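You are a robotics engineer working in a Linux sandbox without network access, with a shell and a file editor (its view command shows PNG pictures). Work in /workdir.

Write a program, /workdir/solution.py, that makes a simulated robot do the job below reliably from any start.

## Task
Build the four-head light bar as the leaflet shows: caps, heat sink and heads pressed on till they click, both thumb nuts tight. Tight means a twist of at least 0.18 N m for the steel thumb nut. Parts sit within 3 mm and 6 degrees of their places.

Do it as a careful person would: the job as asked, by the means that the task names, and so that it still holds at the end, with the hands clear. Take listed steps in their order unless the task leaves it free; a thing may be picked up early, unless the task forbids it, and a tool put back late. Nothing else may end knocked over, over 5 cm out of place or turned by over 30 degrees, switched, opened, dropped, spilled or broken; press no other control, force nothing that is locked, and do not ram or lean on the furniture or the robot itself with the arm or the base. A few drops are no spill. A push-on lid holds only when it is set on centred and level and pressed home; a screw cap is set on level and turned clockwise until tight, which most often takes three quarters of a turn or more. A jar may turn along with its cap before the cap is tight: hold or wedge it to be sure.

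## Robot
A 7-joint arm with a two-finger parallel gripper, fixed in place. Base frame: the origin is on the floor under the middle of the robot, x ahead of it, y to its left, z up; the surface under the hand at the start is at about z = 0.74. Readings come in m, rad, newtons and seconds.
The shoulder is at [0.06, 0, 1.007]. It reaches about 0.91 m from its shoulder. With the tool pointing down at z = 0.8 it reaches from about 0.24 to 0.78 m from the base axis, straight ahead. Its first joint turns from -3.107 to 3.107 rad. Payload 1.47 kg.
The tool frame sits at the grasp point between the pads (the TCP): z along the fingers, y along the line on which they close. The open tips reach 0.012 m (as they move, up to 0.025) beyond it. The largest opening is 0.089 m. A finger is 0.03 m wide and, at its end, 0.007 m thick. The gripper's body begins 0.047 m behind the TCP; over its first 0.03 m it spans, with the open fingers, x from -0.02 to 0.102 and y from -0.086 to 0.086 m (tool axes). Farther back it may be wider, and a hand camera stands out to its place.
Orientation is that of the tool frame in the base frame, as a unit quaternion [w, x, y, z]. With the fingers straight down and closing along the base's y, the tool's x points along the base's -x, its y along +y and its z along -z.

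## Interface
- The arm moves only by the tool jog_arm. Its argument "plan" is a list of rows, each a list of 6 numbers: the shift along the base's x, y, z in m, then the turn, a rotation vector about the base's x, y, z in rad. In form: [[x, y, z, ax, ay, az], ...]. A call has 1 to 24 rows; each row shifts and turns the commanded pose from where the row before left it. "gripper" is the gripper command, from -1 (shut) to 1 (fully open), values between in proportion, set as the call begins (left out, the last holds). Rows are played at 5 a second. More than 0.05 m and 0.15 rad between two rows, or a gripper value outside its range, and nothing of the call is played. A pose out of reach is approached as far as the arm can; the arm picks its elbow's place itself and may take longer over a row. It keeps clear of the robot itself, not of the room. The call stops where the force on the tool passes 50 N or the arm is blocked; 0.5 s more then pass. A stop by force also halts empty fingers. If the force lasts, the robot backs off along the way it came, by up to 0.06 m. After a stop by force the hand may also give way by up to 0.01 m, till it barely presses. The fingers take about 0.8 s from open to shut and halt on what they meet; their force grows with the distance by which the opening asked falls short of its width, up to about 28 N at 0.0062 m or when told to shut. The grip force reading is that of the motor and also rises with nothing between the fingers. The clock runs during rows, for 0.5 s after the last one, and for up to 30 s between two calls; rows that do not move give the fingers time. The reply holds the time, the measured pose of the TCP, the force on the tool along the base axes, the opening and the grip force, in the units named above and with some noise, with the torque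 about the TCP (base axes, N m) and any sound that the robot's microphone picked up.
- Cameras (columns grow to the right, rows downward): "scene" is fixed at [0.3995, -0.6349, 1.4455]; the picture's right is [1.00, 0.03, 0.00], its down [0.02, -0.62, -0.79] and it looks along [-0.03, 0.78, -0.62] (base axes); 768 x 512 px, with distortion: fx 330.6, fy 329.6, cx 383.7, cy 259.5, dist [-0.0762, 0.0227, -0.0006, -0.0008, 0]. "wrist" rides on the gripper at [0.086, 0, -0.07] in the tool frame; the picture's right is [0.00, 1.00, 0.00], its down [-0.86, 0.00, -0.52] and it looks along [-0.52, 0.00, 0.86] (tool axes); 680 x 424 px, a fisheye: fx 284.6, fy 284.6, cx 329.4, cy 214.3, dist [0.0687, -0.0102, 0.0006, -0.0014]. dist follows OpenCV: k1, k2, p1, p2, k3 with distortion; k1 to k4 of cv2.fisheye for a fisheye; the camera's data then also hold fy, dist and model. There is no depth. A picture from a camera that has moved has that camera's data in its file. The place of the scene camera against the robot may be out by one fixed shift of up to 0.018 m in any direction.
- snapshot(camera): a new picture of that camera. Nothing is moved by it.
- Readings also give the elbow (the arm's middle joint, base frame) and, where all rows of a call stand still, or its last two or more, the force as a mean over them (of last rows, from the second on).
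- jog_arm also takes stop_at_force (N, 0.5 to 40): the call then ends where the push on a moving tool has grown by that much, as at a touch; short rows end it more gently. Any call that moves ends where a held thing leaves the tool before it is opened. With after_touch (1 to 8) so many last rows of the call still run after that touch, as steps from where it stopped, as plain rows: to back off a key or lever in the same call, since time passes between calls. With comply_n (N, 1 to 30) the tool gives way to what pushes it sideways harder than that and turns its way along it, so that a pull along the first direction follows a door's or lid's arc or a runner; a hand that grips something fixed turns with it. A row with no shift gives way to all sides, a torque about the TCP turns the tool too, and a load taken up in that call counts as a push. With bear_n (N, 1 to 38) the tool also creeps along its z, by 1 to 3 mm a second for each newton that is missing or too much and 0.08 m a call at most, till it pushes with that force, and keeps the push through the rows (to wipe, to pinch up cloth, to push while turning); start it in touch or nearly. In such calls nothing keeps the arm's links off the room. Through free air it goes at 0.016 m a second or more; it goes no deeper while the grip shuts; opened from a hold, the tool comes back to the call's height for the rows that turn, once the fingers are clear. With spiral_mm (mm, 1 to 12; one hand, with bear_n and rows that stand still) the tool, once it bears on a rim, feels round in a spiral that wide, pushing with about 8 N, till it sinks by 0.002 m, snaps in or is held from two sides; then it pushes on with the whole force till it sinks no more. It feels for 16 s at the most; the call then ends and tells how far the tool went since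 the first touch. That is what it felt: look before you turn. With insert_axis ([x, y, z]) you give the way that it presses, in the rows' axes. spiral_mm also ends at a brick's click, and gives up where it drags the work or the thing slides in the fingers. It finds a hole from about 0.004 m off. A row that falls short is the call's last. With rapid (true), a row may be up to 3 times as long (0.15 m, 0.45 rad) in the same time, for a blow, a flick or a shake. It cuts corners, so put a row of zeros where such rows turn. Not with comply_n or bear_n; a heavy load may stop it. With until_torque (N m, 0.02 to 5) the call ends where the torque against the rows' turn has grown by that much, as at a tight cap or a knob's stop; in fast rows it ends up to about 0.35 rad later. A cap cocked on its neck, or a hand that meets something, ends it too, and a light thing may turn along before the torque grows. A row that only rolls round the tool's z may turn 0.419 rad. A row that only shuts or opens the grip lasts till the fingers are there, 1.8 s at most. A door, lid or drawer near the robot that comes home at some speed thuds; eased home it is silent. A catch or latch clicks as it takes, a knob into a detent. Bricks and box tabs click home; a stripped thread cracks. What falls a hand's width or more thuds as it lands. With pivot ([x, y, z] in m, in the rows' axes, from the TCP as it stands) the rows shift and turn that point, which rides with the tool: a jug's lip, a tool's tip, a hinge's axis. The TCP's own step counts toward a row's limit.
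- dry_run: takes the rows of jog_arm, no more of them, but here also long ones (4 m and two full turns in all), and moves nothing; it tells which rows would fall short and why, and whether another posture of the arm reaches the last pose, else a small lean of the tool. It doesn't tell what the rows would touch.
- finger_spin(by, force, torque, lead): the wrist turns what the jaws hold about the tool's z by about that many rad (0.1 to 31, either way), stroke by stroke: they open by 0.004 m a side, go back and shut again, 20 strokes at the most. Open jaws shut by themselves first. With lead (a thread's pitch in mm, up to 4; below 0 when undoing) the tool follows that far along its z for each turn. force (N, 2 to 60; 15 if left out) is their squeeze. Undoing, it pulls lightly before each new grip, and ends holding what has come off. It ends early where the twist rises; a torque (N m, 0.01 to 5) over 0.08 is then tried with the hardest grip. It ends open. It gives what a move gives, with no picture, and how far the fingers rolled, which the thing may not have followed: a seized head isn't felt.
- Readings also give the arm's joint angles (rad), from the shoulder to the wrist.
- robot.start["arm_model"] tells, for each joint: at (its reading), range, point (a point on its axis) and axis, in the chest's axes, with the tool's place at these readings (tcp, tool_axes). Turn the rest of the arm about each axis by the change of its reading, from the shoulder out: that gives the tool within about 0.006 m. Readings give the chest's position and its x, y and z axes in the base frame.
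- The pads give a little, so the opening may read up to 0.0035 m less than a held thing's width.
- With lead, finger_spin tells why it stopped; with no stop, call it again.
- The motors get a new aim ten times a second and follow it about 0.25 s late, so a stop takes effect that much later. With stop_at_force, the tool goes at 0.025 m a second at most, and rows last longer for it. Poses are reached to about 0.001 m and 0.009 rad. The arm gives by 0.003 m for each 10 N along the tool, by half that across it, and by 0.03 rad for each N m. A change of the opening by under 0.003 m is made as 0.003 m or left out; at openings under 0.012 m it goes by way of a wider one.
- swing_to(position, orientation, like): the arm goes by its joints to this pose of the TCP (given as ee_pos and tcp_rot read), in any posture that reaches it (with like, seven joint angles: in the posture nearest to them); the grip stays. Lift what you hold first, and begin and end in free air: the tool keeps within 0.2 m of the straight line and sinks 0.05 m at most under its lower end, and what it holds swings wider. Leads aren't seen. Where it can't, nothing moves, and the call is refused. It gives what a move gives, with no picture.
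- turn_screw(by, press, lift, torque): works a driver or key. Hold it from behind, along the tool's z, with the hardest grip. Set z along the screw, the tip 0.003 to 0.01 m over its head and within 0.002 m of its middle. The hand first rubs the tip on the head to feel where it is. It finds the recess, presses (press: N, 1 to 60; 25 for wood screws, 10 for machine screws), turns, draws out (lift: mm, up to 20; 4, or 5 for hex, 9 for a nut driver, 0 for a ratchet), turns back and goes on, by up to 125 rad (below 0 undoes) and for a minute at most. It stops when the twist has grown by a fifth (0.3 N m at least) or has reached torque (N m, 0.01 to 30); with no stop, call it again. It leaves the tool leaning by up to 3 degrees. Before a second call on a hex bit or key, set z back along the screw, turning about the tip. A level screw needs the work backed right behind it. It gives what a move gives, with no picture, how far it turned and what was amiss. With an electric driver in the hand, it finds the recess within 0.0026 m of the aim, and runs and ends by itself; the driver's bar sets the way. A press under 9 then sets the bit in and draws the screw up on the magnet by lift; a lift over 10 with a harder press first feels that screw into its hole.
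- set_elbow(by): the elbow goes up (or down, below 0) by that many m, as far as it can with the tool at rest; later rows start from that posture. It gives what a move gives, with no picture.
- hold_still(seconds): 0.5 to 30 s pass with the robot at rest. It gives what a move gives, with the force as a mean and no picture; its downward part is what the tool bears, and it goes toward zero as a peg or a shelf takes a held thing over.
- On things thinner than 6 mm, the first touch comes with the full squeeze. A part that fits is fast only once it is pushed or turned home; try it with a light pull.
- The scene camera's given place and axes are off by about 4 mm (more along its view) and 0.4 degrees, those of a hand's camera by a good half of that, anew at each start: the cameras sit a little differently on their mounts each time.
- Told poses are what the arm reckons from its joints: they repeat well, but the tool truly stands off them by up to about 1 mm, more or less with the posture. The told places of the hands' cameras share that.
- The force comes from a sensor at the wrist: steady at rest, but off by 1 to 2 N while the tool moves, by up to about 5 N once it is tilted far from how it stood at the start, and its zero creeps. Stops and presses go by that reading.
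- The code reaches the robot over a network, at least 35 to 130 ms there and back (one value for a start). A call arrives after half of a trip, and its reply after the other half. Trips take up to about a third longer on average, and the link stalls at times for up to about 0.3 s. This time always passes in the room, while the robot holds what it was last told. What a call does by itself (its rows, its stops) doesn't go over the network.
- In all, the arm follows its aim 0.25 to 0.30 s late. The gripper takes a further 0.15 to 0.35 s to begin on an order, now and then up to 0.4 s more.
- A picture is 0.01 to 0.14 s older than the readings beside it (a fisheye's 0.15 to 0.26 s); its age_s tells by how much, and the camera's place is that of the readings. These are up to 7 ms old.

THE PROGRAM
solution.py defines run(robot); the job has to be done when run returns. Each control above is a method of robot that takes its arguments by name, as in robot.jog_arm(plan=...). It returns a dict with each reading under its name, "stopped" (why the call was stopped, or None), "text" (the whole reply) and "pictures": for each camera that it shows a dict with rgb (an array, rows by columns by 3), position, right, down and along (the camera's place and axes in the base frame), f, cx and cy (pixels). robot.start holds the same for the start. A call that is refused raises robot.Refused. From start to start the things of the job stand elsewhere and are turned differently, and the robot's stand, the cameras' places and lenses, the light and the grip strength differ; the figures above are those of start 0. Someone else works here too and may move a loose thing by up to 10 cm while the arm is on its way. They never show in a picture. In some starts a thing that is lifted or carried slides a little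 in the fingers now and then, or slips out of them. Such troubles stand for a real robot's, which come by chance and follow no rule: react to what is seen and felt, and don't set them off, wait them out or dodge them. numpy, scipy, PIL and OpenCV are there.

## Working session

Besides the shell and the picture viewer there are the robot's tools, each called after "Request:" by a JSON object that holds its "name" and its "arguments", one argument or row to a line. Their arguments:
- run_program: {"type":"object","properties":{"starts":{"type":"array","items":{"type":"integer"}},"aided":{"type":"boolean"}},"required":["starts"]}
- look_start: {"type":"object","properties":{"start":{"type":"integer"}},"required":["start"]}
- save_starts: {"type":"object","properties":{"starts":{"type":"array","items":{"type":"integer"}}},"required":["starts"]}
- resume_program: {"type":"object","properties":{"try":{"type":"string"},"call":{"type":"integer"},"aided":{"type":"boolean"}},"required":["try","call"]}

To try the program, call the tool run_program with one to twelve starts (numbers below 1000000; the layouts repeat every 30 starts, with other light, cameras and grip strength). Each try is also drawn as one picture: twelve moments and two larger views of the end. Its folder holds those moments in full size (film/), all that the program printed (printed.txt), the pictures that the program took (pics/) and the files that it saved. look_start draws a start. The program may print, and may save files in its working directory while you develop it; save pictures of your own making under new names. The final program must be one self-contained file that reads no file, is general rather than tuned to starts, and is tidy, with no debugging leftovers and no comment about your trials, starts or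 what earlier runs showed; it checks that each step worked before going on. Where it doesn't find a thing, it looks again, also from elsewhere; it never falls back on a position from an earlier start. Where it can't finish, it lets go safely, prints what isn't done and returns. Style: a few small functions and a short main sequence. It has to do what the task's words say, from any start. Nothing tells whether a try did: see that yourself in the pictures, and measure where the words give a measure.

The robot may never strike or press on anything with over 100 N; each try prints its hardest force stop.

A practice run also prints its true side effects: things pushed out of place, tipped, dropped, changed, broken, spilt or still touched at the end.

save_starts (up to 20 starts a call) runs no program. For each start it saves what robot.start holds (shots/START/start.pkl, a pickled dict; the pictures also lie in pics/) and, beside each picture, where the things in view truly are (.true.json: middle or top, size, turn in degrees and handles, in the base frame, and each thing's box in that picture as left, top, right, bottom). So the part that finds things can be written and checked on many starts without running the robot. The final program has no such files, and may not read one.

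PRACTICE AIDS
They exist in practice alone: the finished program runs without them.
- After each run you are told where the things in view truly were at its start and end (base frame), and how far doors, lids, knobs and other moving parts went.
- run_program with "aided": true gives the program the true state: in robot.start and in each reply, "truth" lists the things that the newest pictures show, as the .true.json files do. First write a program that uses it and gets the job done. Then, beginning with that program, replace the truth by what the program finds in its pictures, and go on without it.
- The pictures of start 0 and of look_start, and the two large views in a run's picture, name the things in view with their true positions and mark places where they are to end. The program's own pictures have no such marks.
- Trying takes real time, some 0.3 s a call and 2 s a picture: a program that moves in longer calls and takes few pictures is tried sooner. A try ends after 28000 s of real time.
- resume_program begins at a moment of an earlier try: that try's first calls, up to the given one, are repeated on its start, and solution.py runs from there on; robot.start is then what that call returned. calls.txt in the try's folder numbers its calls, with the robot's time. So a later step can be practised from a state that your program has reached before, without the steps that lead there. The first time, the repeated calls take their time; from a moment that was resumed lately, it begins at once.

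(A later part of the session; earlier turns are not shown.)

Request:
{"name": "run_program", "arguments": {
  "starts": [60,62,64,65,67,71,74,76,81,86,88,89],
  "aided": true
}}

```text
start 60: the program ran to its end; ended at 1731 s after 804 calls; force stops 0; side effects: none; picture: runs/016_start60/film.png
truly, at the start (base frame, m): white spacer sleeve middle [0.453, 0.365, 0.754], turned -22.0 degrees; white spacer sleeve middle [0.469, 0.145, 0.754], turned -35.0 degrees; white spacer sleeve middle [0.422, 0.47, 0.754], turned 117.0 degrees; white spacer sleeve middle [0.814, 0.14, 0.754], turned -67.0 degrees; tilt motor middle [0.576, 0.446, 0.757], turned 176.0 degrees; tilt motor middle [0.64, 0.555, 0.757], turned 179.0 degrees; small control board middle [0.761, 0.474, 0.746], turned 61.0 degrees; long bar cover middle [0.717, 0.099, 0.776], turned 92.0 degrees; blue stud cap middle [0.436, 0.238, 0.747], turned 74.0 degrees; blue stud cap middle [0.811, 0.098, 0.747], turned -97.0 degrees; blue stud cap middle [0.675, -0.259, 0.747], turned -125.0 degrees; blue stud cap middle [0.71, -0.292, 0.747], turned 16.0 degrees; heat sink middle [0.459, 0.037, 0.749], turned -69.0 degrees; steel thumb nut middle [0.406, 0.334, 0.747], turned 26.0 degrees; steel thumb nut middle [0.444, 0.098, 0.747], turned 61.0 degrees; pixel head middle [0.779, -0.194, 0.765], turned 143.0 degrees
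truly, at the end (base frame, m): long bar cover middle [0.585, 0.151, 0.812], turned 90.0 degrees; blue stud cap middle [0.643, 0.255, 0.747], turned -87.0 degrees; steel thumb nut middle [0.585, -0.058, 0.837], turned -33.0 degrees; pixel head middle [0.585, -0.005, 0.857], turned -180.0 degrees; pixel head middle [0.585, 0.098, 0.857], turned -90.0 degrees; pixel head middle [0.585, 0.306, 0.857], turned 0.0 degrees; pixel head middle [0.585, 0.202, 0.857], turned 90.0 degrees; short bar chassis middle [0.585, 0.15, 0.793], turned -90.0 degrees; peg strip middle [0.48, 0.255, 0.748], turned -90.0 degrees; light bar leaflet middle [0.963, 0.112, 0.873], turned -96.0 degrees
Trying again: the board is no longer where it was.
Trying again: the heat sink doesn't go into its place.
Trying again: the cover slipped out.
Trying again: the head doesn't go into its place.
The light bar is built.

start 62: the program ran to its end; ended at 85 s after 51 calls; force stops 0; side effects: none; picture: runs/016_start62/film.png
truly, at the start (base frame, m): white spacer sleeve middle [0.449, 0.103, 0.754], turned 58.0 degrees; white spacer sleeve middle [0.426, 0.151, 0.747], turned -175.0 degrees; white spacer sleeve middle [0.401, 0.083, 0.754], turned -100.0 degrees; white spacer sleeve middle [0.405, 0.401, 0.754], turned 64.0 degrees; tilt motor middle [0.415, 0.491, 0.757], turned -137.0 degrees; tilt motor middle [0.492, 0.608, 0.757], turned -123.0 degrees; small control board middle [0.646, 0.635, 0.746], turned 147.0 degrees; long bar cover middle [0.68, 0.253, 0.776], turned -95.0 degrees; blue stud cap middle [0.439, -0.047, 0.747], turned 96.0 degrees; blue stud cap middle [0.527, -0.208, 0.747], turned 115.0 degrees; blue stud cap middle [0.634, -0.129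, 0.747], turned 77.0 degrees; blue stud cap middle [0.412, 0.119, 0.747], turned 139.0 degrees; heat sink middle [0.349, 0.377, 0.749], turned -49.0 degrees; steel thumb nut middle [0.38, 0.012, 0.747], turned 46.0 degrees; steel thumb nut middle [0.43, -0.187, 0.747], turned -58.0 degrees; pixel head middle [0.419, -0.111, 0.765], turned 119.0 degrees
truly, at the end (base frame, m): white spacer sleeve middle [0.449, 0.103, 0.754], turned 58.0 degrees; white spacer sleeve middle [0.426, 0.151, 0.747], turned -175.0 degrees; white spacer sleeve middle [0.401, 0.083, 0.754], turned -100.0 degrees; white spacer sleeve middle [0.509, 0.17, 0.787], turned 176.0 degrees; tilt motor middle [0.415, 0.491, 0.757], turned -137.0 degrees; tilt motor middle [0.492, 0.608, 0.757], turned -123.0 degrees; small control board middle [0.646, 0.635, 0.746], turned 147.0 degrees; long bar cover middle [0.68, 0.253, 0.776], turned -95.0 degrees; blue stud cap middle [0.439, -0.047, 0.747], turned 96.0 degrees; blue stud cap middle [0.527, -0.208, 0.747], turned 115.0 degrees; blue stud cap middle [0.634, -0.129, 0.747], turned 77.0 degrees; blue stud cap middle [0.412, 0.119, 0.747], turned 139.0 degrees; heat sink middle [0.349, 0.377, 0.749], turned -49.0 degrees; steel thumb nut middle [0.38, 0.012, 0.747], turned 46.0 degrees; steel thumb nut middle [0.43, -0.187, 0.747], turned -58.0 degrees; pixel head middle [0.419, -0.111, 0.765], turned 119.0 degrees
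Trying again: the arm was stopped on its way: the held thing left the tool; the commanded pose is now the measured one.
Stopped: the sleeve slipped out. Not fitted: sleeve, sleeve, sleeve, sleeve, motor, motor, cap, cap, cap, cap, board, heat sink, cover, thumb nut, thumb nut, head, head, head, head

start 64: the program ran to its end; ended at 429 s after 248 calls; force stops 0; side effects: none; picture: runs/016_start64/film.png
truly, at the start (base frame, m): white spacer sleeve middle [0.363, -0.054, 0.754], turned 153.0 degrees; white spacer sleeve middle [0.425, 0.339, 0.754], turned -160.0 degrees; white spacer sleeve middle [0.431, -0.186, 0.754], turned 110.0 degrees; white spacer sleeve middle [0.349, 0.104, 0.754], turned 173.0 degrees; tilt motor middle [0.52, 0.381, 0.757], turned -2.0 degrees; tilt motor middle [0.638, 0.455, 0.757], turned -92.0 degrees; small control board middle [0.841, 0.307, 0.746], turned -88.0 degrees; long bar cover middle [0.708, 0.02, 0.776], turned -93.0 degrees; blue stud cap middle [0.43, -0.228, 0.747], turned -172.0 degrees; blue stud cap middle [0.366, 0.249, 0.747], turned -96.0 degrees; blue stud cap middle [0.388, -0.142, 0.747], turned -111.0 degrees; blue stud cap middle [0.381, 0.121, 0.747], turned 98.0 degrees; heat sink middle [0.421, 0.277, 0.749], turned -33.0 degrees; steel thumb nut middle [0.412, 0.044, 0.747], turned 171.0 degrees; steel thumb nut middle [0.391, -0.277, 0.747], turned -23.0 degrees; pixel head middle [0.634, -0.307, 0.765], turned 98.0 degrees
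truly, at the end (base frame, m): white spacer sleeve middle [0.561, -0.056, 0.794], turned 149.0 degrees; white spacer sleeve middle [0.563, 0.155, 0.794], turned 156.0 degrees; white spacer sleeve middle [0.498, -0.053, 0.794], turned -100.0 degrees; white spacer sleeve middle [0.498, 0.154, 0.794], turned 158.0 degrees; tilt motor middle [0.471, 0.682, 0.757], turned -46.0 degrees; tilt motor middle [0.638, 0.455, 0.757], turned -92.0 degrees; small control board middle [0.841, 0.307, 0.746], turned -88.0 degrees; long bar cover middle [0.708, 0.02, 0.776], turned -93.0 degrees; blue stud cap middle [0.43, -0.228, 0.747], turned -172.0 degrees; blue stud cap middle [0.366, 0.249, 0.747], turned -96.0 degrees; blue stud cap middle [0.388, -0.142, 0.747], turned -111.0 degrees; blue stud cap middle [0.381, 0.121, 0.747], turned 98.0 degrees; heat sink middle [0.421, 0.277, 0.749], turned -33.0 degrees; steel thumb nut middle [0.412, 0.044, 0.747], turned 171.0 degrees; steel thumb nut middle [0.391, -0.277, 0.747], turned -23.0 degrees; pixel head middle [0.634, -0.307, 0.765], turned 98.0 degrees
Trying again: something is in the hand's way.
Trying again: something is in the hand's way.
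Trying again: something is in the hand's way.
Stopped: the motor slipped out. Not fitted: motor, motor, cap, cap, cap, cap, board, heat sink, cover, thumb nut, thumb nut, head, head, head, head

start 65: the program ran to its end; ended at 749 s after 438 calls; force stops 0; side effects: none; picture: runs/016_start65/film.png
truly, at the start (base frame, m): white spacer sleeve middle [0.481, 0.308, 0.754], turned 120.0 degrees; white spacer sleeve middle [0.48, 0.03, 0.754], turned 159.0 degrees; white spacer sleeve middle [0.446, -0.019, 0.754], turned 62.0 degrees; white spacer sleeve middle [0.555, -0.059, 0.754], turned -90.0 degrees; tilt motor middle [0.492, 0.428, 0.757], turned 40.0 degrees; tilt motor middle [0.74, 0.502, 0.757], turned -66.0 degrees; small control board middle [0.64, 0.45, 0.746], turned -152.0 degrees; long bar cover middle [0.806, 0.084, 0.776], turned -93.0 degrees; blue stud cap middle [0.61, 0.369, 0.747], turned 175.0 degrees; blue stud cap middle [0.507, -0.036, 0.747], turned 159.0 degrees; blue stud cap middle [0.592, -0.177, 0.747], turned -111.0 degrees; blue stud cap middle [0.552, -0.121, 0.747], turned -147.0 degrees; heat sink middle [0.467, 0.132, 0.749], turned 0.0 degrees; steel thumb nut middle [0.533, 0.039, 0.747], turned -118.0 degrees; steel thumb nut middle [0.509, -0.088, 0.747], turned -173.0 degrees; pixel head middle [0.649, -0.224, 0.765], turned -11.0 degrees
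truly, at the end (base frame, m): white spacer sleeve middle [0.598, -0.003, 0.794], turned -54.0 degrees; white spacer sleeve middle [0.588, 0.201, 0.794], turned 158.0 degrees; white spacer sleeve middle [0.663, 0.201, 0.794], turned 65.0 degrees; white spacer sleeve middle [0.672, -0.003, 0.794], turned 115.0 degrees; tilt motor middle [0.524, 0.405, 0.757], turned 41.0 degrees; tilt motor middle [0.74, 0.502, 0.757], turned -66.0 degrees; small control board middle [0.64, 0.45, 0.746], turned -152.0 degrees; long bar cover middle [0.806, 0.084, 0.776], turned -93.0 degrees; blue stud cap middle [0.61, 0.369, 0.747], turned 175.0 degrees; blue stud cap middle [0.507, -0.036, 0.747], turned 159.0 degrees; blue stud cap middle [0.592, -0.177, 0.747], turned -111.0 degrees; blue stud cap middle [0.552, -0.121, 0.747], turned -147.0 degrees; heat sink middle [0.467, 0.132, 0.749], turned 0.0 degrees; steel thumb nut middle [0.533, 0.039, 0.747], turned -118.0 degrees; steel thumb nut middle [0.509, -0.088, 0.747], turned -173.0 degrees; pixel head middle [0.649, -0.224, 0.765], turned -11.0 degrees
Trying again: the fingers didn't get hold of the sleeve.
Trying again: something is in the hand's way.
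Trying again: something is in the hand's way.
Trying again: something is in the hand's way.
Trying again: something is in the hand's way.
Trying again: something is in the hand's way.
Stopped: a motor could not be fitted. Not fitted: motor, motor, cap, cap, cap, cap, board, heat sink, cover, thumb nut, thumb nut, head, head, head, head

start 67: the program ran to its end; ended at 1461 s after 670 calls; force stops 0; side effects: none; picture: runs/016_start67/film.png
truly, at the start (base frame, m): white spacer sleeve middle [0.242, 0.479, 0.754], turned 160.0 degrees; white spacer sleeve middle [0.399, 0.185, 0.76], turned 28.0 degrees; white spacer sleeve middle [0.262, 0.336, 0.754], turned 138.0 degrees; white spacer sleeve middle [0.213, 0.365, 0.754], turned 171.0 degrees; tilt motor middle [0.281, 0.726, 0.757], turned 98.0 degrees; tilt motor middle [0.188, 0.665, 0.757], turned -63.0 degrees; small control board middle [0.039, 0.549, 0.746], turned -108.0 degrees; long bar cover middle [0.548, 0.407, 0.776], turned -45.0 degrees; blue stud cap middle [0.52, 0.555, 0.747], turned -37.0 degrees; blue stud cap middle [0.643, -0.043, 0.747], turned -57.0 degrees; blue stud cap middle [0.425, 0.087, 0.747], turned -57.0 degrees; blue stud cap middle [0.67, 0.027, 0.747], turned 161.0 degrees; heat sink middle [0.464, 0.159, 0.749], turned 92.0 degrees; steel thumb nut middle [0.269, 0.521, 0.747], turned -157.0 degrees; steel thumb nut middle [0.723, 0.179, 0.747], turned 174.0 degrees; pixel head middle [0.863, 0.163, 0.765], turned 172.0 degrees
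truly, at the end (base frame, m): long bar cover middle [0.45, 0.308, 0.812], turned -45.0 degrees; blue stud cap middle [0.569, 0.287, 0.747], turned -71.0 degrees; blue stud cap middle [0.416, 0.432, 0.747], turned -93.0 degrees; steel thumb nut middle [0.596, 0.161, 0.837], turned -143.0 degrees; steel thumb nut middle [0.302, 0.455, 0.837], turned 167.0 degrees; pixel head middle [0.559, 0.198, 0.857], turned -136.0 degrees; pixel head middle [0.34, 0.418, 0.857], turned 45.0 degrees; pixel head middle [0.486, 0.271, 0.857], turned -135.0 degrees; pixel head middle [0.413, 0.344, 0.857], turned 135.0 degrees; short bar chassis middle [0.449, 0.308, 0.793], turned -45.0 degrees; peg strip middle [0.342, 0.202, 0.748], turned -30.0 degrees
Trying again: the fingers didn't get hold of the sleeve.
Trying again: the cover slipped out.
The light bar is built.

start 71: the program ran to its end; ended at 686 s after 393 calls; force stops 0; side effects: none; picture: runs/016_start71/film.png
truly, at the start (base frame, m): white spacer sleeve middle [0.428, 0.121, 0.754], turned -115.0 degrees; white spacer sleeve middle [0.467, 0.178, 0.754], turned -134.0 degrees; white spacer sleeve middle [0.822, 0.375, 0.754], turned 176.0 degrees; white spacer sleeve middle [0.41, 0.36, 0.754], turned 35.0 degrees; tilt motor middle [0.456, 0.564, 0.757], turned 36.0 degrees; tilt motor middle [0.548, 0.602, 0.757], turned -90.0 degrees; small control board middle [0.635, 0.544, 0.746], turned -160.0 degrees; long bar cover middle [0.717, 0.234, 0.776], turned -89.0 degrees; blue stud cap middle [0.471, 0.081, 0.747], turned -136.0 degrees; blue stud cap middle [0.473, 0.129, 0.747], turned -42.0 degrees; blue stud cap middle [0.51, 0.202, 0.747], turned -110.0 degrees; blue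 stud cap middle [0.529, -0.064, 0.747], turned 129.0 degrees; heat sink middle [0.406, 0.43, 0.749], turned -176.0 degrees; steel thumb nut middle [0.473, 0.021, 0.747], turned 98.0 degrees; steel thumb nut middle [0.431, 0.225, 0.747], turned 5.0 degrees; pixel head middle [0.647, -0.216, 0.765], turned 147.0 degrees
truly, at the end (base frame, m): white spacer sleeve middle [0.548, 0.304, 0.794], turned -128.0 degrees; white spacer sleeve middle [0.622, 0.097, 0.794], turned -159.0 degrees; white spacer sleeve middle [0.548, 0.097, 0.794], turned 105.0 degrees; white spacer sleeve middle [0.612, 0.304, 0.794], turned -15.0 degrees; tilt motor middle [0.476, 0.505, 0.757], turned 51.0 degrees; tilt motor middle [0.548, 0.602, 0.757], turned -90.0 degrees; small control board middle [0.635, 0.544, 0.746], turned -160.0 degrees; long bar cover middle [0.717, 0.234, 0.776], turned -89.0 degrees; blue stud cap middle [0.471, 0.081, 0.747], turned -136.0 degrees; blue stud cap middle [0.473, 0.129, 0.747], turned -42.0 degrees; blue stud cap middle [0.51, 0.202, 0.747], turned -110.0 degrees; blue stud cap middle [0.529, -0.064, 0.747], turned 129.0 degrees; heat sink middle [0.406, 0.43, 0.749], turned -176.0 degrees; steel thumb nut middle [0.473, 0.021, 0.747], turned 98.0 degrees; steel thumb nut middle [0.431, 0.225, 0.747], turned 5.0 degrees; pixel head middle [0.647, -0.216, 0.765], turned 147.0 degrees
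Trying again: something is in the hand's way.
Trying again: something is in the hand's way.
Trying again: something is in the hand's way.
Trying again: something is in the hand's way.
Trying again: something is in the hand's way.
Stopped: a motor could not be fitted. Not fitted: motor, motor, cap, cap, cap, cap, board, heat sink, cover, thumb nut, thumb nut, head, head, head, head

start 74: the program ran to its end; ended at 1623 s after 775 calls; force stops 0; side effects: none; picture: runs/016_start74/film.png
truly, at the start (base frame, m): white spacer sleeve middle [0.504, 0.415, 0.754], turned 43.0 degrees; white spacer sleeve middle [0.358, 0.33, 0.754], turned 93.0 degrees; white spacer sleeve middle [0.457, -0.055, 0.754], turned 51.0 degrees; white spacer sleeve middle [0.545, 0.32, 0.754], turned -29.0 degrees; tilt motor middle [0.816, 0.311, 0.757], turned 143.0 degrees; tilt motor middle [0.634, 0.529, 0.757], turned -49.0 degrees; small control board middle [0.616, 0.371, 0.746], turned 25.0 degrees; long bar cover middle [0.675, 0.05, 0.776], turned -90.0 degrees; blue stud cap middle [0.428, 0.396, 0.747], turned -162.0 degrees; blue stud cap middle [0.352, 0.046, 0.747], turned 40.0 degrees; blue stud cap middle [0.764, 0.088, 0.747], turned 136.0 degrees; blue stud cap middle [0.729, -0.234, 0.747], turned -98.0 degrees; heat sink middle [0.38, 0.154, 0.749], turned -74.0 degrees; steel thumb nut middle [0.357, -0.101, 0.747], turned -132.0 degrees; steel thumb nut middle [0.394, 0.276, 0.747], turned 15.0 degrees; pixel head middle [0.836, -0.245, 0.765], turned 107.0 degrees
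truly, at the end (base frame, m): long bar cover middle [0.536, 0.051, 0.812], turned -90.0 degrees; steel thumb nut middle [0.535, 0.258, 0.837], turned -144.0 degrees; steel thumb nut middle [0.535, -0.158, 0.837], turned -54.0 degrees; pixel head middle [0.535, -0.105, 0.857], turned 90.0 degrees; pixel head middle [0.535, 0.205, 0.857], turned 0.0 degrees; pixel head middle [0.535, -0.002, 0.857], turned 0.0 degrees; pixel head middle [0.535, 0.102, 0.857], turned -180.0 degrees; short bar chassis middle [0.535, 0.05, 0.793], turned -90.0 degrees; peg strip middle [0.43, 0.155, 0.748], turned -90.0 degrees; light bar leaflet middle [0.9, 0.029, 0.873], turned -93.0 degrees
Trying again: the fingers didn't get hold of the motor.
Trying again: the thumb nut doesn't go into its place.
Trying again: the head doesn't go into its place.
Trying again: the head slipped out.
The light bar is built.

start 76: the program ran to its end; ended at 1208 s after 515 calls; force stops 0; side effects: lb head3 is still touched; picture: runs/016_start76/film.png
truly, at the start (base frame, m): white spacer sleeve middle [0.374, 0.265, 0.754], turned 144.0 degrees; white spacer sleeve middle [0.405, 0.304, 0.754], turned 84.0 degrees; white spacer sleeve middle [0.394, 0.346, 0.754], turned 142.0 degrees; white spacer sleeve middle [0.391, -0.073, 0.754], turned -10.0 degrees; tilt motor middle [0.57, 0.458, 0.757], turned -172.0 degrees; tilt motor middle [0.412, 0.499, 0.757], turned 170.0 degrees; small control board middle [0.633, 0.304, 0.746], turned 147.0 degrees; long bar cover middle [0.661, -0.018, 0.776], turned -88.0 degrees; blue stud cap middle [0.348, 0.322, 0.747], turned -142.0 degrees; blue stud cap middle [0.329, 0.044, 0.747], turned 97.0 degrees; blue stud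 cap middle [0.573, -0.287, 0.747], turned 13.0 degrees; blue stud cap middle [0.327, -0.031, 0.747], turned -11.0 degrees; heat sink middle [0.369, 0.035, 0.749], turned 24.0 degrees; steel thumb nut middle [0.33, 0.144, 0.747], turned 162.0 degrees; steel thumb nut middle [0.407, -0.285, 0.747], turned -161.0 degrees; pixel head middle [0.481, -0.237, 0.765], turned -175.0 degrees
truly, at the end (base frame, m): long bar cover middle [0.48, 0.051, 0.812], turned -88.0 degrees; blue stud cap middle [0.577, 0.175, 0.747], turned -109.0 degrees; steel thumb nut middle [0.485, -0.157, 0.837], turned -55.0 degrees; steel thumb nut middle [0.475, 0.259, 0.837], turned -142.0 degrees; pixel head middle [0.481, -0.237, 0.765], turned -175.0 degrees; pixel head middle [0.379, -0.4, 0.765], turned -27.0 degrees; pixel head middle [0.755, -0.32, 0.765], turned 168.0 degrees; pixel head middle [0.7, -0.122, 0.92], turned 79.0 degrees; short bar chassis middle [0.48, 0.051, 0.793], turned -89.0 degrees; light bar leaflet middle [0.847, 0.175, 0.873], turned -92.0 degrees
Trying again: the heat sink doesn't go into its place.
Trying again: the head doesn't go into its place.
Stopped: something is in the hand's way. Not fitted: head, head, head, head

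start 81: the program ran to its end; ended at 814 s after 495 calls; force stops 0; side effects: none; picture: runs/016_start81/film.png
truly, at the start (base frame, m): white spacer sleeve middle [0.322, 0.159, 0.754], turned -7.0 degrees; white spacer sleeve middle [0.357, 0.07, 0.754], turned -27.0 degrees; white spacer sleeve middle [0.324, 0.24, 0.754], turned 158.0 degrees; white spacer sleeve middle [0.33, -0.358, 0.754], turned 74.0 degrees; tilt motor middle [0.733, 0.268, 0.757], turned 142.0 degrees; tilt motor middle [0.5, 0.179, 0.757], turned -123.0 degrees; small control board middle [0.476, 0.327, 0.746], turned -157.0 degrees; long bar cover middle [0.662, -0.13, 0.776], turned -90.0 degrees; blue stud cap middle [0.378, -0.199, 0.747], turned -140.0 degrees; blue stud cap middle [0.305, 0.003, 0.747], turned -22.0 degrees; blue stud cap middle [0.478, -0.468, 0.747], turned 120.0 degrees; blue stud cap middle [0.396, -0.419, 0.747], turned 79.0 degrees; heat sink middle [0.392, -0.367, 0.749], turned -137.0 degrees; steel thumb nut middle [0.418, 0.142, 0.747], turned -88.0 degrees; steel thumb nut middle [0.327, -0.136, 0.747], turned -46.0 degrees; pixel head middle [0.352, -0.297, 0.765], turned 130.0 degrees
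truly, at the end (base frame, m): white spacer sleeve middle [0.448, -0.046, 0.794], turned 113.0 degrees; white spacer sleeve middle [0.448, -0.254, 0.794], turned 162.0 degrees; tilt motor middle [0.485, -0.254, 0.798], turned -180.0 degrees; tilt motor middle [0.485, -0.046, 0.798], turned -180.0 degrees; small control board middle [0.485, -0.15, 0.794], turned -90.0 degrees; long bar cover middle [0.662, -0.13, 0.776], turned -90.0 degrees; blue stud cap middle [0.457, -0.048, 0.817], turned -74.0 degrees; blue stud cap middle [0.448, -0.253, 0.817], turned -170.0 degrees; heat sink middle [0.444, -0.229, 0.792], turned -153.0 degrees; steel thumb nut middle [0.418, 0.142, 0.747], turned -88.0 degrees; steel thumb nut middle [0.327, -0.136, 0.747], turned -46.0 degrees; pixel head middle [0.352, -0.297, 0.765], turned 130.0 degrees; pixel head middle [0.55, -0.479, 0.765], turned -3.0 degrees; pixel head middle [0.632, -0.422, 0.765], turned 88.0 degrees; pixel head middle [0.504, -0.605, 0.765], turned -32.0 degrees
Trying again: the heat sink slipped out.
Trying again: no heat sink is to be seen.
Trying again: no heat sink is to be seen.
Trying again: no heat sink is to be seen.
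Trying again: no heat sink is to be seen.
Stopped: a heat sink could not be fitted. Not fitted: heat sink, cover, thumb nut, thumb nut, head, head, head, head

start 86: the program ran to its end; ended at 563 s after 328 calls; force stops 0; side effects: lb motor1 is still touched; picture: runs/016_start86/film.png
truly, at the start (base frame, m): white spacer sleeve middle [0.061, 0.469, 0.754], turned 163.0 degrees; white spacer sleeve middle [0.135, 0.342, 0.754], turned 5.0 degrees; white spacer sleeve middle [0.306, 0.278, 0.754], turned 19.0 degrees; white spacer sleeve middle [0.189, 0.576, 0.754], turned 15.0 degrees; tilt motor middle [0.277, 0.718, 0.757], turned 4.0 degrees; tilt motor middle [0.137, 0.787, 0.757], turned 144.0 degrees; small control board middle [0.06, 0.577, 0.746], turned -15.0 degrees; long bar cover middle [0.508, 0.478, 0.776], turned -45.0 degrees; blue stud cap middle [0.535, -0.001, 0.747], turned 12.0 degrees; blue stud cap middle [0.249, 0.298, 0.747], turned 38.0 degrees; blue stud cap middle [0.696, 0.075, 0.747], turned 10.0 degrees; blue stud cap middle [0.634, 0.091, 0.747], turned -21.0 degrees; heat sink middle [0.472, 0.096, 0.749], turned -124.0 degrees; steel thumb nut middle [0.432, 0.145, 0.747], turned 176.0 degrees; steel thumb nut middle [0.12, 0.425, 0.747], turned -59.0 degrees; pixel head middle [0.689, 0.17, 0.765], turned -11.0 degrees
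truly, at the end (base frame, m): white spacer sleeve middle [0.331, 0.478, 0.794], turned 113.0 degrees; white spacer sleeve middle [0.425, 0.279, 0.794], turned -68.0 degrees; white spacer sleeve middle [0.25, 0.401, 0.75], turned -17.0 degrees; white spacer sleeve middle [0.469, 0.323, 0.794], turned 19.0 degrees; tilt motor middle [0.277, 0.718, 0.757], turned 4.0 degrees; tilt motor middle [0.067, 0.594, 0.927], turned 90.0 degrees; small control board middle [0.06, 0.577, 0.746], turned -15.0 degrees; long bar cover middle [0.508, 0.478, 0.776], turned -45.0 degrees; blue stud cap middle [0.535, -0.001, 0.747], turned 12.0 degrees; blue stud cap middle [0.249, 0.298, 0.747], turned 38.0 degrees; blue stud cap middle [0.696, 0.075, 0.747], turned 10.0 degrees; blue stud cap middle [0.634, 0.091, 0.747], turned -21.0 degrees; heat sink middle [0.472, 0.096, 0.749], turned -124.0 degrees; steel thumb nut middle [0.432, 0.145, 0.747], turned 176.0 degrees; steel thumb nut middle [0.12, 0.425, 0.747], turned -59.0 degrees; pixel head middle [0.689, 0.17, 0.765], turned -11.0 degrees
Trying again: the fingers didn't get hold of the sleeve.
Trying again: the hand can't get at the sleeve.
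Trying again: the hand can't get at the sleeve.
Trying again: the fingers didn't get hold of the sleeve.
Trying again: something is in the hand's way.
Stopped: something is in the hand's way. Not fitted: motor, motor, cap, cap, cap, cap, board, heat sink, cover, thumb nut, thumb nut, head, head, head, head

start 88: the program ran to its end; ended at 775 s after 459 calls; force stops 0; side effects: lb cover is still touched; picture: runs/016_start88/film.png
truly, at the start (base frame, m): white spacer sleeve middle [0.53, 0.134, 0.76], turned 107.0 degrees; white spacer sleeve middle [0.503, 0.232, 0.754], turned -175.0 degrees; white spacer sleeve middle [0.504, -0.037, 0.754], turned -16.0 degrees; white spacer sleeve middle [0.471, 0.052, 0.754], turned -2.0 degrees; tilt motor middle [0.608, 0.437, 0.757], turned 132.0 degrees; tilt motor middle [0.626, 0.313, 0.757], turned 65.0 degrees; small control board middle [0.765, 0.359, 0.746], turned -108.0 degrees; long bar cover middle [0.78, 0.023, 0.776], turned -94.0 degrees; blue stud cap middle [0.487, -0.078, 0.747], turned 29.0 degrees; blue stud cap middle [0.543, 0.259, 0.747], turned -118.0 degrees; blue stud cap middle [0.528, -0.124, 0.747], turned 90.0 degrees; blue stud cap middle [0.542, -0.026, 0.747], turned -126.0 degrees; heat sink middle [0.534, -0.08, 0.749], turned -3.0 degrees; steel thumb nut middle [0.441, 0.122, 0.747], turned 106.0 degrees; steel thumb nut middle [0.548, -0.238, 0.747], turned 32.0 degrees; pixel head middle [0.664, -0.298, 0.765], turned -10.0 degrees
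truly, at the end (base frame, m): white spacer sleeve middle [0.598, -0.103, 0.794], turned 69.0 degrees; white spacer sleeve middle [0.672, 0.104, 0.794], turned 156.0 degrees; white spacer sleeve middle [0.672, -0.103, 0.794], turned 0.0 degrees; white spacer sleeve middle [0.585, 0.102, 0.794], turned -3.0 degrees; tilt motor middle [0.635, 0.104, 0.798], turned 180.0 degrees; tilt motor middle [0.635, -0.103, 0.798], turned 0.0 degrees; small control board middle [0.635, 0.0, 0.794], turned -90.0 degrees; long bar cover middle [0.638, 0.004, 0.961], turned -90.0 degrees; blue stud cap middle [0.679, 0.109, 0.817], turned 53.0 degrees; blue stud cap middle [0.598, -0.103, 0.817], turned 138.0 degrees; blue stud cap middle [0.701, 0.032, 0.747], turned 103.0 degrees; blue stud cap middle [0.608, 0.107, 0.817], turned -142.0 degrees; heat sink middle [0.635, 0.0, 0.801], turned 0.0 degrees; steel thumb nut middle [0.441, 0.122, 0.747], turned 106.0 degrees; steel thumb nut middle [0.548, -0.238, 0.747], turned 32.0 degrees; pixel head middle [0.664, -0.298, 0.765], turned -10.0 degrees
Trying again: something is in the hand's way.
Trying again: the cover doesn't go into its place.
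Stopped: there is no room to put a part down. Not fitted: cover, thumb nut, thumb nut, head, head, head, head

start 89: the program ran to its end; ended at 427 s after 241 calls; force stops 0; side effects: none; picture: runs/016_start89/film.png
truly, at the start (base frame, m): white spacer sleeve middle [0.418, 0.422, 0.754], turned 96.0 degrees; white spacer sleeve middle [0.503, 0.264, 0.754], turned 126.0 degrees; white spacer sleeve middle [0.48, 0.339, 0.754], turned 99.0 degrees; white spacer sleeve middle [0.467, 0.276, 0.754], turned -34.0 degrees; tilt motor middle [0.536, 0.367, 0.757], turned 81.0 degrees; tilt motor middle [0.477, 0.493, 0.757], turned -71.0 degrees; small control board middle [0.763, 0.334, 0.746], turned 152.0 degrees; long bar cover middle [0.742, 0.022, 0.776], turned -91.0 degrees; blue stud cap middle [0.491, -0.126, 0.747], turned 79.0 degrees; blue stud cap middle [0.425, 0.013, 0.747], turned 169.0 degrees; blue stud cap middle [0.402, -0.09, 0.747], turned -165.0 degrees; blue stud cap middle [0.751, -0.316, 0.747], turned -88.0 degrees; heat sink middle [0.416, 0.269, 0.749], turned 132.0 degrees; steel thumb nut middle [0.455, -0.064, 0.747], turned -132.0 degrees; steel thumb nut middle [0.432, 0.321, 0.747], turned -122.0 degrees; pixel head middle [0.866, -0.309, 0.765], turned -155.0 degrees
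truly, at the end (base frame, m): white spacer sleeve middle [0.548, -0.053, 0.794], turned -55.0 degrees; white spacer sleeve middle [0.622, -0.053, 0.794], turned 157.0 degrees; tilt motor middle [0.585, 0.154, 0.798], turned 0.0 degrees; tilt motor middle [0.585, -0.053, 0.798], turned 180.0 degrees; small control board middle [0.763, 0.334, 0.746], turned 152.0 degrees; long bar cover middle [0.742, 0.022, 0.776], turned -91.0 degrees; blue stud cap middle [0.48, -0.061, 0.747], turned 47.0 degrees; blue stud cap middle [0.751, -0.316, 0.747], turned -88.0 degrees; heat sink middle [0.416, 0.269, 0.749], turned 132.0 degrees; steel thumb nut middle [0.455, -0.064, 0.747], turned -132.0 degrees; steel thumb nut middle [0.432, 0.321, 0.747], turned -122.0 degrees; pixel head middle [0.866, -0.309, 0.765], turned -155.0 degrees; pixel head middle [0.515, -0.245, 0.765], turned -52.0 degrees; pixel head middle [0.594, -0.44, 0.765], turned -57.0 degrees; pixel head middle [0.625, -0.289, 0.765], turned -100.0 degrees; short bar chassis middle [0.585, 0.05, 0.793], turned -90.0 degrees
Trying again: the arm was stopped on its way: the held thing left the tool; the commanded pose is now the measured one.
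Stopped: the cap slipped out. Not fitted: cap, cap, board, heat sink, cover, thumb nut, thumb nut, head, head, head, head
```

```bash
cd /workdir; ls runs/016_start71 | head -30; cut -c1-200 runs/016_start71/log.txt | grep -v stock | head -75
```

```text
calls.log
calls.txt
film
film.png
log.txt
pics
printed.txt
shots.pkl
solution.py
start.pkl
state_113.pkl
state_151.pkl
state_39.pkl
state_64.pkl
state_88.pkl
#39 49s/167 === checkpoint 0
#39 49s/168 take sleeve [-159.58, -175.12, -0.0, 0.0, 0.0] w 15 play 7 lean 0 skew 0 cost 0.00144
#42 72s/186 hover [0.16, -0.05, -0.0] -8.88e-15 0.981
#47 81s/197 close [-0.64, -0.14, -0.0] -2.49e-14 0.769
#48 82s/198 gripped 14.7 [0.79, -0.21, 0.65]
#53 90s/212 in hand [6.23, -0.0, -5.32] 0.0674 0.552
#53 90s/212 bar [0.3, -0.38, -0.0] 1.14 0.882
#56 93s/217 aimed [-0.36, 0.85, 84.03, -0.79, 0.0]
#57 95s/219 sunk [0.01, -0.18, 84.22, -0.79, 0.0]
#58 101s/228   > jog_arm stopped in row 3: it sank and bears again, or is held from two sides {'the tool went since the first touch': [-0.004, -0.0021, -0.0393]}
#58 101s/228 spiral [2.04, -4.42, 44.72, -0.78, 0.0]
#59 103s/232 pushed [1.74, -3.92, 44.72, -0.78, 0.0]
#64 110s/240 proud sleeve 0.203 clicks 0
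#64 110s/240 === checkpoint 1
#64 110s/240 take sleeve [79.11, -156.84, 0.0, -0.0, 0.0] w 15 play 7 lean 0 skew 0 cost 0.00567
#68 116s/249 hover [-0.15, -0.04, -0.0] -8.88e-16 0.943
#73 125s/260 close [-0.4, 0.16, -0.0] -3.82e-14 0.754
#74 126s/262 gripped 14.7 [0.46, -0.88, 0.35]
#79 133s/276 in hand [-0.21, -0.0, -1.16] -0.00846 0.636
#79 133s/276 bar [0.16, 0.12, -0.0] -1.71 0.944
#82 136s/279 aimed [-0.07, -0.13, 82.2, -0.26, 0.0]
#83 142s/287 sunk [0.23, -0.23, 39.2, -0.26, 0.0]
#88 149s/294 proud sleeve 0.103 clicks 0
#88 149s/294 === checkpoint 2
#88 149s/294 take sleeve [21.89, -117.89, 0.0, 0.0, 0.0] w 15 play 7 lean 0 skew 0 cost 0.011
#92 154s/304 hover [0.13, -0.23, -0.0] -6.66e-15 0.981
#97 163s/315 close [-0.78, 0.15, 0.0] 9.77e-15 0.643
#98 164s/317 gripped 14 [0.84, -0.01, -0.55]
#103 171s/335 in hand [4.97, -0.0, -3.79] 0.0515 0.616
#103 171s/335 bar [-0.23, 0.05, -0.0] 1.03 0.862
#105 173s/340 aimed [-0.06, 0.22, 82.63, -0.52, 0.0]
#106 174s/343 sunk [-0.16, 0.02, 82.63, -0.52, 0.0]
#107 184s/368   > jog_arm stopped in row 3: it sank and bears again, or is held from two sides {'the tool went since the first touch': [0.0028, -0.0012, -0.0393]}
#107 184s/368 spiral [0.6, 4.04, 43.52, -0.52, 0.04]
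#108 186s/373 pushed [0.5, 4.24, 43.52, -0.52, 0.04]
#113 193s/382 proud sleeve -0.0973 clicks 0
#113 193s/382 === checkpoint 3
#113 193s/386 take sleeve [-174.95, 238.17, 0.0, -0.0, 0.0] w 15 play 4 lean 0.7 skew 0 cost 2.21
#117 203s/401 hover [-0.54, -0.29, -0.0] -3.55e-15 0.925
#122 212s/414 close [-0.34, -0.09, -0.29] 1.95e-14 0.952
#123 214s/417 gripped 14 [0.02, 0.41, 0.59]
#123 214s/417 park [-255.0, -110.0, 0.0, 0.57, 0.0]
#127 226s/440 parked at [-255.16, -110.03, 0.0, 0.57, 0.0]
#128 227s/442 take sleeve [-255.16, -110.03, -0.0, 0.57, 0.0] w 15 play 7 lean 0 skew 0 cost 0.105
#132 233s/451 hover [0.22, 0.05, -0.0] -8.88e-16 1
#137 242s/463 close [-0.32, 0.0, -0.0] 3.86e-14 0.779
#138 243s/465 gripped 14.5 [-0.17, 0.48, -0.25]
#143 250s/480 in hand [-0.75, -0.0, -1.01] -0.00817 0.618
#143 250s/480 bar [-0.07, 0.14, 0.0] 1.11 0.841
#145 253s/483 aimed [-0.23, -0.13, 82.0, -1.31, 0.0]
#146 258s/493 sunk [0.77, 0.67, 39.3, -1.31, 0.0]
#151 265s/504 proud sleeve 0.203 clicks 0
#151 265s/504 === checkpoint 4
#151 265s/504 take motor [-364.19, -128.15, 0.0, 2.19, 0.0] w 44 play 6 lean 0 skew 0 cost 0.0334
#155 272s/514 hover [-0.22, 0.2, -0.0] -0.000577 1
#160 280s/524 close [-0.44, 0.12, 0.0] -0.00132 0.773
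#161 282s/527 gripped 44 [0.5, -0.3, -0.39]
#164 289s/538 TROUBLE something is in the hand's way
#164 289s/538 park [-305.0, -110.0, 0.0, 2.45, 0.0]
#168 300s/553 parked at [-305.05, -109.82, 0.1, 2.45, 0.0]
#200 335s/635 take motor [-305.7, -109.13, -0.0, 2.45, 0.0] w 44 play 6 lean 0 skew 0 cost 0.000343
#203 360s/654 hover [-0.1, 0.36, -0.0] -0.00194 0.995
#208 368s/665 close [-0.46, 0.32, 0.0] 0.00104 0.784
#209 370s/668 gripped 44 [0.25, -0.23, -0.29]
#212 377s/679 TROUBLE something is in the hand's way
#212 377s/680 park [-305.0, -110.0, 0.0, 2.45, 0.0]
#216 388s/696 parked at [-305.53, -109.9, 0.1, 2.45, 0.0]
#248 425s/780 take motor [-305.34, -109.66, -0.0, 2.45, 0.0] w 44 play 6 lean 0 skew 0 cost 0.000128
#251 448s/799 hover [-0.38, -0.16, -0.0] -0.00285 1
#256 456s/809 close [0.24, 0.31, -0.0] 0.000612 0.787
#257 458s/812 gripped 44 [0.19, -0.35, -0.39]
#260 465s/825 TROUBLE something is in the hand's way
#260 465s/825 park [-305.0, -110.0, 0.0, 2.45, 0.0]
#264 477s/843 parked at [-306.52, -111.57, 2.5, 2.45, 0.0]
#296 511s/909 take motor [-308.69, -108.96, -0.0, 2.45, 0.0] w 44 play 6 lean 0 skew 0 cost 0.000663
```

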